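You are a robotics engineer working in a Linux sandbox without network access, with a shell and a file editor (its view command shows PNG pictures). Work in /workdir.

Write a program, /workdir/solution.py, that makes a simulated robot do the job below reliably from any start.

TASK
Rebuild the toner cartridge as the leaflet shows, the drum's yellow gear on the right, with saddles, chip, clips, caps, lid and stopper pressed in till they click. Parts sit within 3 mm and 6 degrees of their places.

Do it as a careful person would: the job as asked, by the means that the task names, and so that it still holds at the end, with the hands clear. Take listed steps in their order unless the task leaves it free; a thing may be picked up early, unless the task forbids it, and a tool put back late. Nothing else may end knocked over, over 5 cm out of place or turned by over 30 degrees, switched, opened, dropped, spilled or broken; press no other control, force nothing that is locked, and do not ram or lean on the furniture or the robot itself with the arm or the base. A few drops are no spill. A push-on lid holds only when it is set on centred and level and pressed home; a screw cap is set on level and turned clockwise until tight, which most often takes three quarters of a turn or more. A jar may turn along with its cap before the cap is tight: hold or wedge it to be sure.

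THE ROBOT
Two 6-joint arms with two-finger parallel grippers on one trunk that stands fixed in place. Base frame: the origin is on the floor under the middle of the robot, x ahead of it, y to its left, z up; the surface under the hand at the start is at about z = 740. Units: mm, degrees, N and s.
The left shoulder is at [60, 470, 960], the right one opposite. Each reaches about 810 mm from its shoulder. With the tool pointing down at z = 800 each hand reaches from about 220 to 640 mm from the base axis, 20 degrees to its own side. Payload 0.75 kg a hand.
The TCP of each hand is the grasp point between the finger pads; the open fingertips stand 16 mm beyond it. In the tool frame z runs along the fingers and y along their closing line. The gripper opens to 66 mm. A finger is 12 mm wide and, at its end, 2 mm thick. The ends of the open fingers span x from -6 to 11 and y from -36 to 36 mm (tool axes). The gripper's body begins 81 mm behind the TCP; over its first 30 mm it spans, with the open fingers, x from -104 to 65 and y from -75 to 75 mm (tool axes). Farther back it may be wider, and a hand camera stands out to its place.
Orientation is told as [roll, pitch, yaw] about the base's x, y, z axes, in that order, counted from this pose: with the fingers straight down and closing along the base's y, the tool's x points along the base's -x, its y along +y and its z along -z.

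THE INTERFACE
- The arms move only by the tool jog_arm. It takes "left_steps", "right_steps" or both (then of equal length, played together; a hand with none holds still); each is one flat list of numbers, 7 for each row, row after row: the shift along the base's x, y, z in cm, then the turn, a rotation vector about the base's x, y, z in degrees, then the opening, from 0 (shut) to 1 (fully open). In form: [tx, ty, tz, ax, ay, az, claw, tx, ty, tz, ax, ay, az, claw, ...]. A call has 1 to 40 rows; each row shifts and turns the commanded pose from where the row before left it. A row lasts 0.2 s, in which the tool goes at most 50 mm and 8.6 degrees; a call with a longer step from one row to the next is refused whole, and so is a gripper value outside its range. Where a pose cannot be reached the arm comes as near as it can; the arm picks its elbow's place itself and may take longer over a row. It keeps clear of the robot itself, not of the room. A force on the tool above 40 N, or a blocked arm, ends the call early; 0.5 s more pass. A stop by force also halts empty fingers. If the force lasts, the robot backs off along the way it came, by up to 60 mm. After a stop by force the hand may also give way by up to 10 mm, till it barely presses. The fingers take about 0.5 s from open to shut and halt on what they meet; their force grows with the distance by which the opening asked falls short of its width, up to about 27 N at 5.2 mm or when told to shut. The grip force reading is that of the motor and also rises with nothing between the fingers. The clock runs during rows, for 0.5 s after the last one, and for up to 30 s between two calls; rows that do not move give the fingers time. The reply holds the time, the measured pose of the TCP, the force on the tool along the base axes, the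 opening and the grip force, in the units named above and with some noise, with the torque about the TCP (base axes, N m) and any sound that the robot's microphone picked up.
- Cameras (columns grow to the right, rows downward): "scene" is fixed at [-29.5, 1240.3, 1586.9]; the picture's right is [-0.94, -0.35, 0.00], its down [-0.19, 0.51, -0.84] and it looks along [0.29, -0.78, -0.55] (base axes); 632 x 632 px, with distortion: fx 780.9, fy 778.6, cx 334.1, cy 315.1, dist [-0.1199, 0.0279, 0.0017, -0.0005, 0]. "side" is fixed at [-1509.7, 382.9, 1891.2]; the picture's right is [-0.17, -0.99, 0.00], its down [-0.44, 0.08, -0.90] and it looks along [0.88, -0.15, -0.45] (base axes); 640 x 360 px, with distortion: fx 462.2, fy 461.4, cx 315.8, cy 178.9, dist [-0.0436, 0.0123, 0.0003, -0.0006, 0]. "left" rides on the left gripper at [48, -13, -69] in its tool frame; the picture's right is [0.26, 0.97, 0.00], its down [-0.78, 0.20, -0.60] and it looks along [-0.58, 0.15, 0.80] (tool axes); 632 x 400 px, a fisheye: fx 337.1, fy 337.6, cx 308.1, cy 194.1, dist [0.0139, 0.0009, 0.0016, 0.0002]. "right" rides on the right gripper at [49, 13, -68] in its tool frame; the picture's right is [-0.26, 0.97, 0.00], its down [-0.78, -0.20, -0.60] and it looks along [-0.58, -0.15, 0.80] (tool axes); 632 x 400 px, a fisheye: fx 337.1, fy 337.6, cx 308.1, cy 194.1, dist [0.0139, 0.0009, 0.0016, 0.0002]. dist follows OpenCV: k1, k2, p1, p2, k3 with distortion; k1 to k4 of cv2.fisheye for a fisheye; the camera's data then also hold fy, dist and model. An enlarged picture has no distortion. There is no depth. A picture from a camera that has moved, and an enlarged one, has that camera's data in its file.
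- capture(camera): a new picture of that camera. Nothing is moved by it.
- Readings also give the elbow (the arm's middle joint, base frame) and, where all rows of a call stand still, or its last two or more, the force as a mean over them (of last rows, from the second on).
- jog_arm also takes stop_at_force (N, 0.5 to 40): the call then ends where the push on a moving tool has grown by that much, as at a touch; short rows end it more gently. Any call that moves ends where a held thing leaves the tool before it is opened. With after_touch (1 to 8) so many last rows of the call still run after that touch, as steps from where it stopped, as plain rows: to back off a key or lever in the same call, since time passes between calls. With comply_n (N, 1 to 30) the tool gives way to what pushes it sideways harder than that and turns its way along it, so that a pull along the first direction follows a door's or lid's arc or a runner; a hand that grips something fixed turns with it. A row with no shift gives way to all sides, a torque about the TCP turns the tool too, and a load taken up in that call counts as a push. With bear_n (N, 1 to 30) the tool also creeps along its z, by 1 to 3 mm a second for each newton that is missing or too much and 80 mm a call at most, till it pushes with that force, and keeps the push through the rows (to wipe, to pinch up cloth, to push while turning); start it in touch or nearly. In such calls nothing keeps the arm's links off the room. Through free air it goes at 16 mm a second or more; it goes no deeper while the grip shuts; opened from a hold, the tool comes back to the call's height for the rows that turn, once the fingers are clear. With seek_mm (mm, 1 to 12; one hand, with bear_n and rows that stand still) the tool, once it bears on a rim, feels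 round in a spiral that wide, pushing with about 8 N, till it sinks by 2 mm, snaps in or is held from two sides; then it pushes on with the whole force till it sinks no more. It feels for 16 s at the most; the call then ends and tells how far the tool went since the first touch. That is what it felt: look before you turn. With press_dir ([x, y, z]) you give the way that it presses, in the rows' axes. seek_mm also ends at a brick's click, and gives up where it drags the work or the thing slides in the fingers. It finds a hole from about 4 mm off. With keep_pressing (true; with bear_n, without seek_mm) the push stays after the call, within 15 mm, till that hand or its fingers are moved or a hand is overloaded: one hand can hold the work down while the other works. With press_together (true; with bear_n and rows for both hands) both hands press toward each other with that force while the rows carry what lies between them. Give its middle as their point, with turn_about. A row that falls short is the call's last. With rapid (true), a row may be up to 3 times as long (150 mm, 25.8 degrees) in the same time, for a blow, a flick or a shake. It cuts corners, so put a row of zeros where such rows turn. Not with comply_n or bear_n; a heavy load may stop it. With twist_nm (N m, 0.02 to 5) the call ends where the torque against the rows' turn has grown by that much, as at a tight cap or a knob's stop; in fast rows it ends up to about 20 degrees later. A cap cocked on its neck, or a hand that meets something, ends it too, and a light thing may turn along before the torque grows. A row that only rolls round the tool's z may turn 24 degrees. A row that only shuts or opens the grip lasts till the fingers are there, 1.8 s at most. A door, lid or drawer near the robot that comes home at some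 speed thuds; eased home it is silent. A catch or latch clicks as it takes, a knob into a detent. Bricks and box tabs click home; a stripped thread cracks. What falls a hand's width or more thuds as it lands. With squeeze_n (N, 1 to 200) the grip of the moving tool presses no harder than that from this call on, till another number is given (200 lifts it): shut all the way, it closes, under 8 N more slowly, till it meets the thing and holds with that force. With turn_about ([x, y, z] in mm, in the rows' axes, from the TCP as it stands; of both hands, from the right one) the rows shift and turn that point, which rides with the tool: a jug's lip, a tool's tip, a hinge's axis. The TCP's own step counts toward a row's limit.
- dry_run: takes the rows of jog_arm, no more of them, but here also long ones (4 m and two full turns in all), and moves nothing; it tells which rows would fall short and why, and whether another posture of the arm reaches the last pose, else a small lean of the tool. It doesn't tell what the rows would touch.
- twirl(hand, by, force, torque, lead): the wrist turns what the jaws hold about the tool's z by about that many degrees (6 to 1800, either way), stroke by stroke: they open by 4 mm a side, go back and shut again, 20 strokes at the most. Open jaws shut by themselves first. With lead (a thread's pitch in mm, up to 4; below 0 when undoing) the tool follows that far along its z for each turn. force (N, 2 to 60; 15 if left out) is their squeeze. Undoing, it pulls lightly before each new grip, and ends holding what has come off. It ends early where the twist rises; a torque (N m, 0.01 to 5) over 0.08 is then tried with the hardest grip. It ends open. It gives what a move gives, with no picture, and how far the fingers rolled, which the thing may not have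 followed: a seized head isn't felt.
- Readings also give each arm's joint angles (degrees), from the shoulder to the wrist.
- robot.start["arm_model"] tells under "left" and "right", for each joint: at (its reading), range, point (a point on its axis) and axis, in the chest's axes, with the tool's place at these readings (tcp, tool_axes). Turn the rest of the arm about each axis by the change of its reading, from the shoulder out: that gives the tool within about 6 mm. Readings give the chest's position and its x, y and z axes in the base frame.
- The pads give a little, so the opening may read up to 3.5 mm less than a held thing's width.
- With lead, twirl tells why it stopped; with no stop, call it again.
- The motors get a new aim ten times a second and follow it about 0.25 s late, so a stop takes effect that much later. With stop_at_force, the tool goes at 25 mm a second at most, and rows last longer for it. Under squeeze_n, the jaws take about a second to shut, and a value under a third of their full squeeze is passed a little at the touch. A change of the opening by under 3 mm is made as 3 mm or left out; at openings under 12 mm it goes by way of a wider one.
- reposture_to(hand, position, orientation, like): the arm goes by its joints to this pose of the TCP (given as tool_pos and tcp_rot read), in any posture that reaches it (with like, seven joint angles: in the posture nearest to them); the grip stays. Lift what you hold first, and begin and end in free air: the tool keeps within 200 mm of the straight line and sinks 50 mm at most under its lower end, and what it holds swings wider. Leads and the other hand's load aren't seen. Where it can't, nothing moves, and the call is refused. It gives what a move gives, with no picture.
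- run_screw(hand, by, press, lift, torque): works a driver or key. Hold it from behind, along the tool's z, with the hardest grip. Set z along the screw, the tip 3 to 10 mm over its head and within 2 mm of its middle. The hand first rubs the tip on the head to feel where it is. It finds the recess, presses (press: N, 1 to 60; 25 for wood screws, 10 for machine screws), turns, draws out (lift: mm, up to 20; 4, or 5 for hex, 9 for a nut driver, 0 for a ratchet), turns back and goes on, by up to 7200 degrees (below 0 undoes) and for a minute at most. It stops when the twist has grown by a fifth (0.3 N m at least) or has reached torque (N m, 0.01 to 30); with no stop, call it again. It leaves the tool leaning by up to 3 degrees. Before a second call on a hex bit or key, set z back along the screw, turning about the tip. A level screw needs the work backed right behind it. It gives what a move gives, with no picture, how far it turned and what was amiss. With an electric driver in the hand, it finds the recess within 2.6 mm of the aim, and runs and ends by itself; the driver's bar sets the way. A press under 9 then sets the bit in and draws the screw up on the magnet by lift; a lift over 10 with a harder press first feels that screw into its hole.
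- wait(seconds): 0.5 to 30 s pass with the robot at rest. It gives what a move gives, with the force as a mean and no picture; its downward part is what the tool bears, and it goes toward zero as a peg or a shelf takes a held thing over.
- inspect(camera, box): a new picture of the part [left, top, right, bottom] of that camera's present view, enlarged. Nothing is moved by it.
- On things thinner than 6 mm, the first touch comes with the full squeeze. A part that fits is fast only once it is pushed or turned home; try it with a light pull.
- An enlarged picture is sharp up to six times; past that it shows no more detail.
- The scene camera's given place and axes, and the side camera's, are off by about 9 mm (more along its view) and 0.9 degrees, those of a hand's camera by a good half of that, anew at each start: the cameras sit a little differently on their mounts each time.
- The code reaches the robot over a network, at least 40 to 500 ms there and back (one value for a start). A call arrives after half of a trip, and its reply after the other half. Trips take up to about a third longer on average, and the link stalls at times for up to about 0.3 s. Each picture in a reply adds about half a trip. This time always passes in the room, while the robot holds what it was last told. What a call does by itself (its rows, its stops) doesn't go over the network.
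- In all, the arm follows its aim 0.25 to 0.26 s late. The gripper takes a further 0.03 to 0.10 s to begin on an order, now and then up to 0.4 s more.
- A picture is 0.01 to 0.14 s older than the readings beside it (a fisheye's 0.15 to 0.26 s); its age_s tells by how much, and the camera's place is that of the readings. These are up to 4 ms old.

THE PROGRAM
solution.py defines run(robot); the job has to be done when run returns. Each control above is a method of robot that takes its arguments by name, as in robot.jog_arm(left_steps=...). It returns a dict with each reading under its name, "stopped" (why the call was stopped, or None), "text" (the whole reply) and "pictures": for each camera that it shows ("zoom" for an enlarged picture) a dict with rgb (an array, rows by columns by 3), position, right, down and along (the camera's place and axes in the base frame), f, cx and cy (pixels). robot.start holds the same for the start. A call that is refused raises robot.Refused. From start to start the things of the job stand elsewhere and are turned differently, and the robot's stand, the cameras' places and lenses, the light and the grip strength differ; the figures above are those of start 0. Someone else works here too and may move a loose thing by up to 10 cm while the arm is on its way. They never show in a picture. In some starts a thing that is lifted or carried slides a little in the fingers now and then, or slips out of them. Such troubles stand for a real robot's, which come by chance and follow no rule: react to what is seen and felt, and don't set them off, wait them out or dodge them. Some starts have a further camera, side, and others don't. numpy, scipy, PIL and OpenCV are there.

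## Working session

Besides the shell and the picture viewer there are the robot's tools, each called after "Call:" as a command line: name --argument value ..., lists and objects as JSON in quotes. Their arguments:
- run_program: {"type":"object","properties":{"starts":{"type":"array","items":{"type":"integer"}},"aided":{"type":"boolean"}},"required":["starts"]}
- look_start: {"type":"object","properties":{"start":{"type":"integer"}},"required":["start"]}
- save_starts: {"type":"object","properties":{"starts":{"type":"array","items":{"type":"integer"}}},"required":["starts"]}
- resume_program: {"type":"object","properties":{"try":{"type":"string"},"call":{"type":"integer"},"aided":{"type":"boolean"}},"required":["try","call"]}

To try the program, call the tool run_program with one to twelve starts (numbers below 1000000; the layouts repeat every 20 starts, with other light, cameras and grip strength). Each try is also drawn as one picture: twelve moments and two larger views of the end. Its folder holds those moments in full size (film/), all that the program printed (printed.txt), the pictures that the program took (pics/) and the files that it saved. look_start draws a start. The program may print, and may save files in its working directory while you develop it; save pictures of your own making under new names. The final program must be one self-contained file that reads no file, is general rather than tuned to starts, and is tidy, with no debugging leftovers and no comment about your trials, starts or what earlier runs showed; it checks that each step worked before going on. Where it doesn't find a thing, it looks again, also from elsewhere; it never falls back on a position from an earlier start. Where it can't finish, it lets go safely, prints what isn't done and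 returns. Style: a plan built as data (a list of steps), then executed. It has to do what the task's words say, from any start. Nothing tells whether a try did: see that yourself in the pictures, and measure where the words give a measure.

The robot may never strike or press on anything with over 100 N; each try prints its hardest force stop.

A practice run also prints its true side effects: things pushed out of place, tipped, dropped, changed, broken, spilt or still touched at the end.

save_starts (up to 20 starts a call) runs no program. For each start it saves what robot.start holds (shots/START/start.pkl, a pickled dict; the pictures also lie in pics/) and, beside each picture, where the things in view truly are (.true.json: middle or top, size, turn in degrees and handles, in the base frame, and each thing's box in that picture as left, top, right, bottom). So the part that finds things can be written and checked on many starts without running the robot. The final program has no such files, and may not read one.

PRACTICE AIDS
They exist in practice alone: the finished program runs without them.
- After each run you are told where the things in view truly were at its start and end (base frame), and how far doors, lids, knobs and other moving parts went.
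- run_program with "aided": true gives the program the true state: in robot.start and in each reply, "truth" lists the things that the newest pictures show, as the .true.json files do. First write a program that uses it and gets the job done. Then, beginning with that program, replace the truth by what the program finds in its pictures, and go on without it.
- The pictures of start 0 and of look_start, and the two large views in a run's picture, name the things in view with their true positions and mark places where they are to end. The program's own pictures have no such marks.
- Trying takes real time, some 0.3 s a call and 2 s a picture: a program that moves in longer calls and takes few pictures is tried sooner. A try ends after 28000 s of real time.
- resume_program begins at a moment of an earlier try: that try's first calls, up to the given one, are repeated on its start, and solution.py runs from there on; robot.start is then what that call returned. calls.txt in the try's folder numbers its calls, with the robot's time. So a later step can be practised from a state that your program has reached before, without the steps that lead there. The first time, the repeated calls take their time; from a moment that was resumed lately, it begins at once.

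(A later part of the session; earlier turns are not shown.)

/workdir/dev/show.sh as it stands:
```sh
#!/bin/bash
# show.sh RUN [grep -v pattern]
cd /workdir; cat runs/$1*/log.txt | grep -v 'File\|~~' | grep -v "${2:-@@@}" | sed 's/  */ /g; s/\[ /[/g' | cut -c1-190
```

View /workdir/dev/m.png

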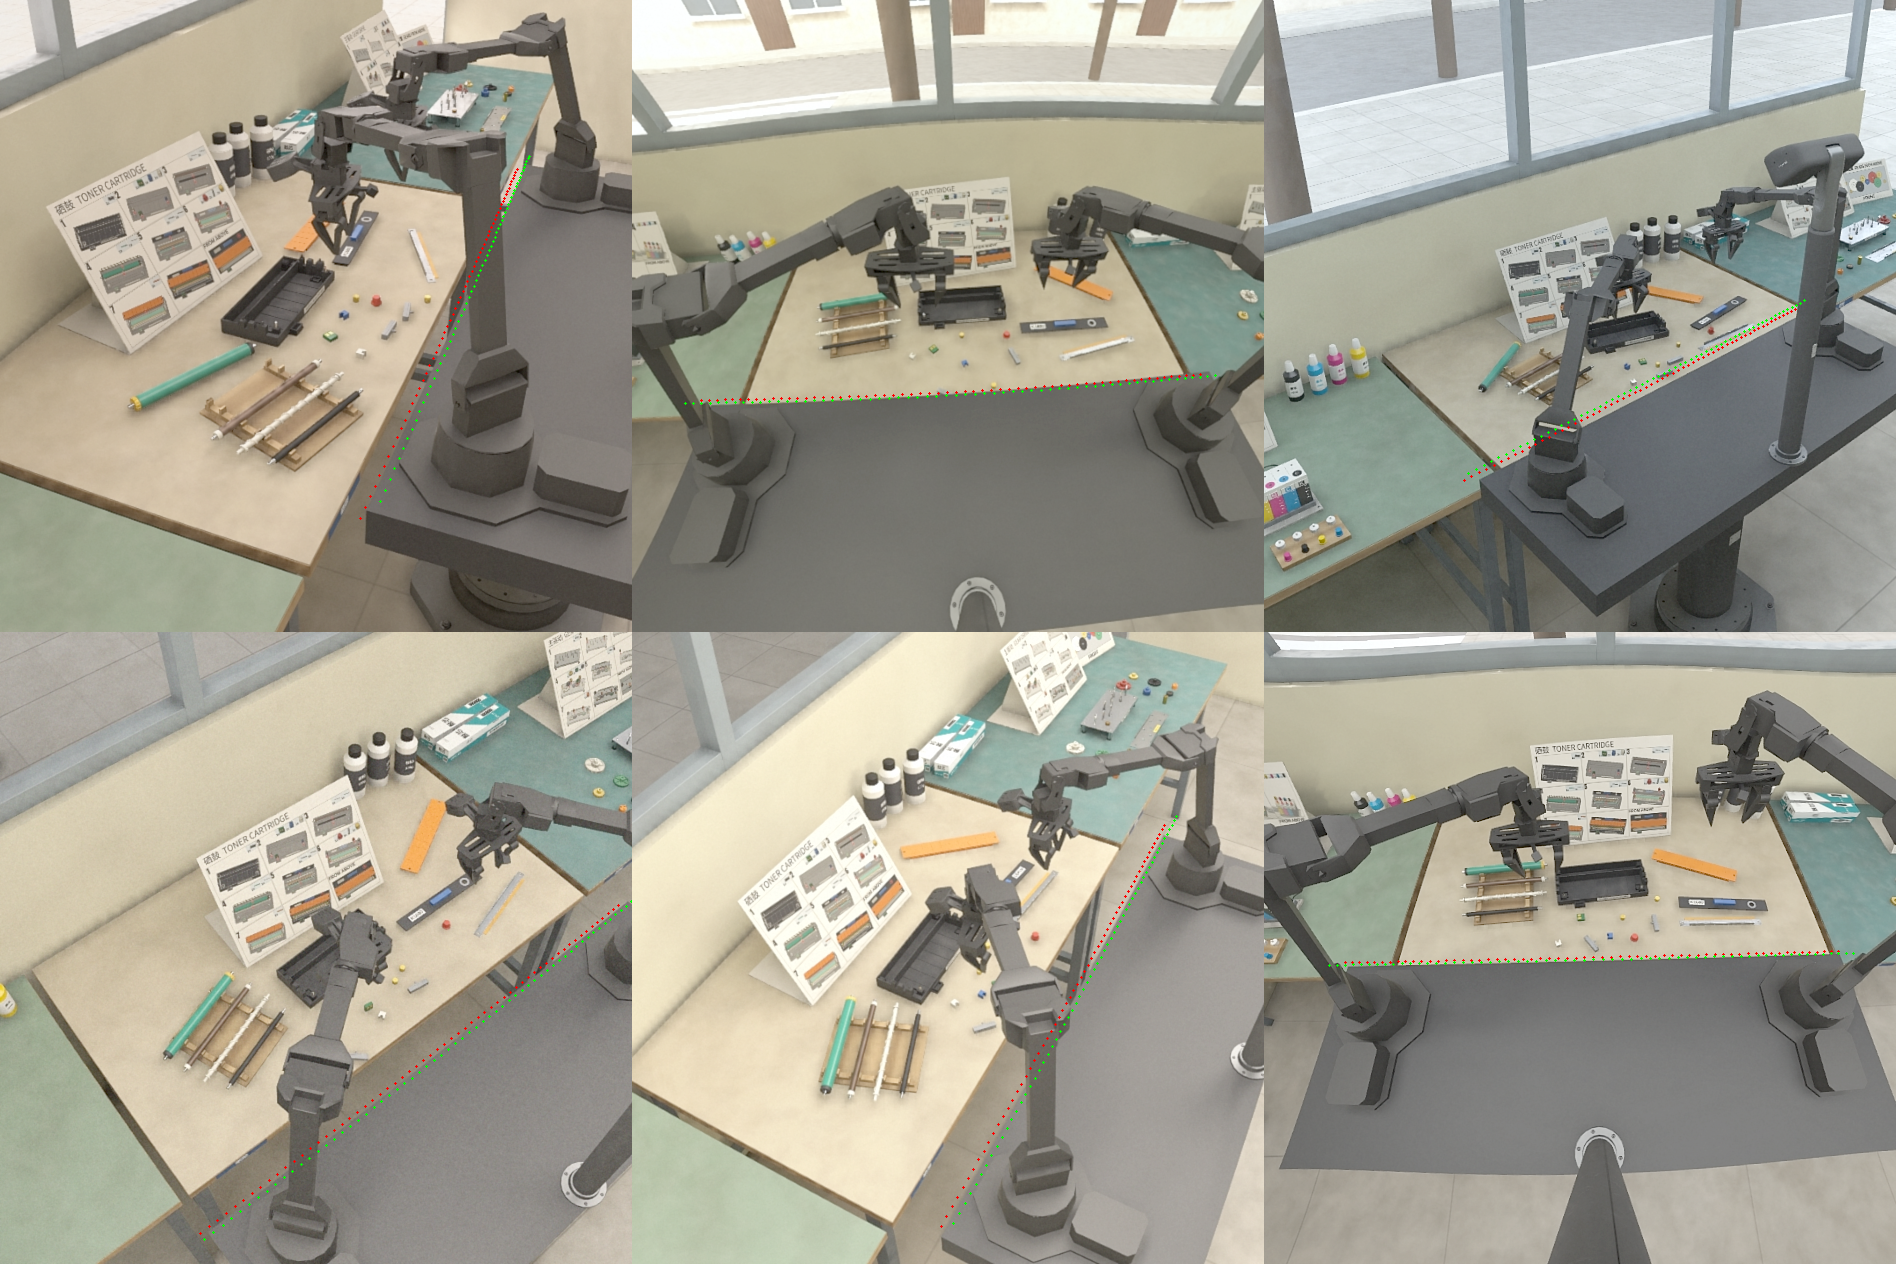

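```bash
cd /workdir; grep -a cpu runs/036*/log.txt; tail -1 runs/036_start41/calls.txt; for s in 40 41 42 43; do ls runs/036_start$s/pics/*.png | wc -l; done; dev/show.sh 036_start41 'fits\|approach\|  shell \|press ' | awk -F'[][]' '$2>=146 && $2<=480' | grep -v 'in hand\|workplace\|close in\|observer' | cut -c1-150 | head -150
```

```text
runs/036_start40/log.txt:[634] cpu 93.97
runs/036_start41/log.txt:[1415] cpu 180.14
runs/036_start42/log.txt:[222] cpu 48.36
runs/036_start43/log.txt:[176] cpu 41.33
1415 4823.7 s jog_arm
229
368
82
63
[146] recognise clip 0.88 0.81 [401.27 -2.59 746.44] [-0. 0. -1.] 0 [0.88 0.84 0.81 0.47 0.45 0.43]
[146] STATE 2
[146] STEP 2 fit the chip
[149] find shell 0.62 [-0.01 -0.35 -0.13 0.22 0.12 0.17]
[149] plan chip 5.03 L(353,70,up1)38°w20=1.1 L(340,165,up2)53°w20=2.3 L(340,165,up2)0°w20=0.1 L(330,69,up2)0°w20=0.1
[154] recognise chip 0.82 0.46 [361.42 78.98 743.82] [0. -1. -0.] -51 [0.82 0.8 ]
[154] take chip left 32 [-0.29 1.11 -0.05 0.01 -0.02 0.16]
[158] gripped 18.8 20 [1.4 -0.94 -0.52 -0.23 0.01 0.26]
[169] plan stopper 1.9 R(391,-129,up2)0°w16=0.1 R(475,-180,up2)0°w16=0.1 R(475,-180,up2)0°w16=0.1 R(438,-85,up2)0°w16=0.1
[174] recognise stopper 0.91 1.0 [392.05 -130.33 750.96] [-0. 0. 1.] 2 [0.91 0.91]
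[174] take stopper right 28 [0.65 -0.29 0.29 0.01 0.02 1.36]
[179] gripped 14.6 16 [-0.22 0.72 -0.45 0.19 -0.06 -0.01]
[189] plan cap 4.76 R(320,-136,up0)37°w52=1.1 R(340,-195,up2)52°w52=2.0 R(340,-195,up2)0°w52=0.1 R(391,-127,up2)0°w52=0.1
[191] recognise cap 0.71 0.95 [323.2 -146.65 745.72] [1. -0. -0.] -106 [0.71 0.71]
[191] take cap right 64 [-0.25 -0.48 -0.18 0.02 -0. -0.44]
[196] gripped 51.4 52 [1.33 -0.5 0.44 -0.05 -0.05 -0.63]
[208] plan clip 7.82 R(401,-2,up2)37°w13=0.9 R(492,-276,up0)52°w13=2.3 R(492,-276,up0)45°w13=1.8 R(351,-112,up2)45°w13=1.4
[211] recognise clip 0.85 0.99 [400.94 -1.74 746.46] [-0. 0. -1.] 3 [0.85 0.85]
[211] take clip right 25 [-0.31 0.26 0.02 -0. 0.02 3.11]
[216] gripped 12.0 13 [-0.31 2.49 0.09 0.17 -0.42 0.36]
[231] recognise shell 0.71 1.0 [501.47 -6.2 764.1 ] [-0. -0. 1.] -89 [0.71 0.71]
[231] take shell right 14.7 [-0.29 0.45 0.45 0.04 0.05 -0.16]
[236] gripped 2.7 2.7 [1.22 -0.72 0.77 0.05 0.12 -0.18]
[242] find shell 0.58 [-0.62 0.18 1.06 -0.1 0.29 -0.21]
[242] plan chip 0.1 L(339,167,up2)0°w20=0.1 L(337,71,up2)0°w20=0.1
[247] recognise chip 0.71 0.96 [339.52 166.73 750.88] [-0. 0. 1.] -24 [0.71 0.71]
[247] take chip left 32 [0.11 -0.38 -0.12 0.02 -0.01 -1.57]
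[252] gripped 18.8 20 [-0.1 -0.17 -0.34 0.03 -0.01 -0.07]
[256] joint 0.6 0.84 [0.51 -1.11 0.1 -0.03 -0.09 -0.18]
[258] joint 0.64 0.87 [-0. 0.35 -0.09 -0.06 -0.06 -0.03]
[261] down (0, 0) [0.53 0.77 10.47 0.53 0.77 10.47]
[268] pressed False [0.37 0.65 10.25 0.37 0.65 10.25]
[270] joint 0.61 0.88 [0.04 -0.23 0.26 -0.05 -0.05 -0.04]
[273] down (0, 0) [-0.6 -0.06 7.92 -0.6 -0.06 7.92]
[276] SAID ['heard: snap']
[277] pressed True [-2.12 -0.98 2.07 -2.12 -0.98 2.07]
[280] STATE 3
[280] STEP 3 fit the white saddle
[282] find shell 0.66 [-0.38 0.61 0.3 -0.27 -0.08 -0.41]
[282] plan white saddle 5.48 L(286,186,up0)15°w14=0.1 L(247,111,up0)15°w14=0.2 R(247,111,up0)53°w14=2.5 R(379,111,up2)38°w14=1.1
[284] recognise white saddle 0.92 0.97 [293.17 182.72 746.03] [1. 0. 0.] 104 [0.92 0.92]
[284] take white saddle left 26 [0.45 0.65 0.05 -0.02 0.01 0.44]
[288] gripped 13.2 14 [0.8 0.09 0.36 0.09 0.09 0.12]
[298] plan white saddle 3.53 R(247,113,up0)53°w14=2.4 R(379,111,up2)38°w14=1.1
[303] recognise white saddle 0.45 0.0 [249.62 113.51 746.28] [1. -0. -0.] -144 [0.45 0.39]
[303] TROUBLE fit the white saddle: the white saddle is not where it was
[306] STEP 3 fit the white saddle
[308] find shell 0.66 [0.01 0.53 -0.67 0.07 0.11 0.14]
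[318] candidate white saddle 0.73 [247.5 112.5 747.5]
[321] recognise white saddle 0.78 0.98 [249.63 106.65 745.99] [1. -0. 0.] 126 [0.78 0.78 0.78 0.5 0.45 0.44]
[321] plan white saddle 4.23 R(246,113,up0)45°w14=1.5 R(379,111,up2)45°w14=2.7
[326] recognise white saddle 0.64 0.49 [249.24 110.35 746.14] [1. 0. -0.] 8 [0.64 0.44]
[326] take white saddle right 26 [-0.1 3.82 0.15 0.01 0.01 1.02]
[329] gripped 13.2 14 [0.09 1.33 -0.47 -0.02 0.08 0.03]
[334] joint 0.68 0.73 [-0.01 0.44 1.66 0.23 -0.11 -0.34]
[339] joint 0.67 0.73 [0.65 -0.23 -0.05 0.13 0.02 0.42]
[343] down (0, 0) [0.37 0.27 3.95 0.37 0.27 3.95]
[348] SAID ['heard: snap']
[349] pressed True [0.43 0.16 0.3 0.43 0.16 0.3 ]
[352] STATE 4
[352] STEP 4 fit the blue saddle
[353] SAID ['heard: pop']
[354] find shell 0.25 [5.83 -13.37 0.15 -4.8 1.34 1.76]
[376] find shell 0.55 [-6.99 -6.31 0.2 0.1 0.05 0.55]
[376] plan blue saddle 5.73 R(315,-5,up0)0°w14=0.1 R(258,-207,up0)0°w14=0.2 R(258,-207,up0)52°w14=2.4 R(385,-144,up2)38°w14=1.5
[379] recognise blue saddle 0.94 1.0 [306.9 -6.14 745.96] [1. -0. -0.] 152 [0.94 0.93]
[379] take blue saddle right 26 [-1.78 2.41 0.08 -0.01 -0.02 -0.09]
[383] gripped 13.2 14 [-0.17 1.23 -0.76 0.2 -0.37 0.13]
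[394] plan blue saddle 3.77 R(257,-207,up0)52°w14=2.2 R(385,-144,up2)38°w14=1.5
[397] recognise blue saddle 0.85 0.98 [263.07 -209.19 746.53] [1. -0. 0.] -120 [0.85 0.85]
[397] take blue saddle right 26 [-1.75 1.54 0.53 0.02 -0.01 0.65]
[400] gripped 13.2 14 [1.29 -0.4 -1.02 -0.11 -0.11 -0.13]
[406] joint 0.65 0.82 [-0.37 0.63 -0.05 0.02 0.08 0. ]
[408] joint 0.69 0.78 [-0.04 0.16 0.13 -0.02 0.15 0.08]
[410] down (0, 0) [0.17 -0.02 2.56 0.17 -0.02 2.56]
[413] SAID ['heard: snap']
[414] pressed True [-0.12 0.52 0.27 -0.12 0.52 0.27]
[417] STATE 5
[417] STEP 5 fit the charge roller
[419] find shell 0.58 [-2.83 20.26 -3.23 -0.35 0. 1.56]
[419] plan charge roller 0.06 L(386,294,up2)8°w12=0.0 L(381,-16,up2)8°w12=0.0
[423] recognise charge roller 0.96 0.88 [386.7 294.38 761.65] [-0. -0. 1.] -82 [0.96 0.96]
[423] take charge roller left 24 [0.45 -0.45 -0.13 0.01 -0. -0.03]
[428] gripped 10.8 12 [0.83 0.74 -0.69 0.2 -0.13 0.18]
[434] joint 0.8 1.0 [0.07 0.64 0.98 -0.07 -0.05 -0.1 ]
[439] joint 0.66 0.86 [0.16 0.05 0.34 0.01 -0.04 0.04]
[441] down (0, 0) [0.04 -0.5 0.26 0.04 -0.96 0.17]
[444] joint 0.67 0.67 [-0.06 -0.08 -0.03 0.01 -0. -0.01]
[444] rests [-0.18 -0.32 -0.09 -0.18 -0.88 -0.11]
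[449] joint 0.68 0.54 [-0.39 0.02 -1.07 -0.13 -0.01 -0.11]
[449] seated 0.54 [-0.31 0.79 2.61 -0.29 -0.87 0.45]
[449] TROUBLE fit the charge roller: the charge roller has not sunk into its seat
[452] STEP 5 fit the charge roller
[454] find shell 0.67 [0.18 0.38 0.46 -0.2 -0.05 0. ]
[454] plan charge roller 0.02 R(381,-15,up2)1°w12=0.0 R(381,-15,up2)0°w12=0.0
[460] recognise charge roller 0.78 1.0 [381.75 -11.39 758.1 ] [-0.01 0. 1. ] 93 [0.78 0.71]
[460] take charge roller right 24 [0.31 3.73 -0.1 0.01 0. 0.28]
[464] gripped 10.8 12 [0.05 -0.02 -0.22 0.05 0.1 0.02]
[468] joint 0.71 1.0 [0.47 -0.17 0.69 -0.01 -0.08 0.66]
[474] joint 0.62 0.83 [-0.25 -1.16 0.69 0.03 0.07 -0.78]
[477] down (0, 0) [-1.43 0.97 2.48 -1.43 1.32 3.24]
```

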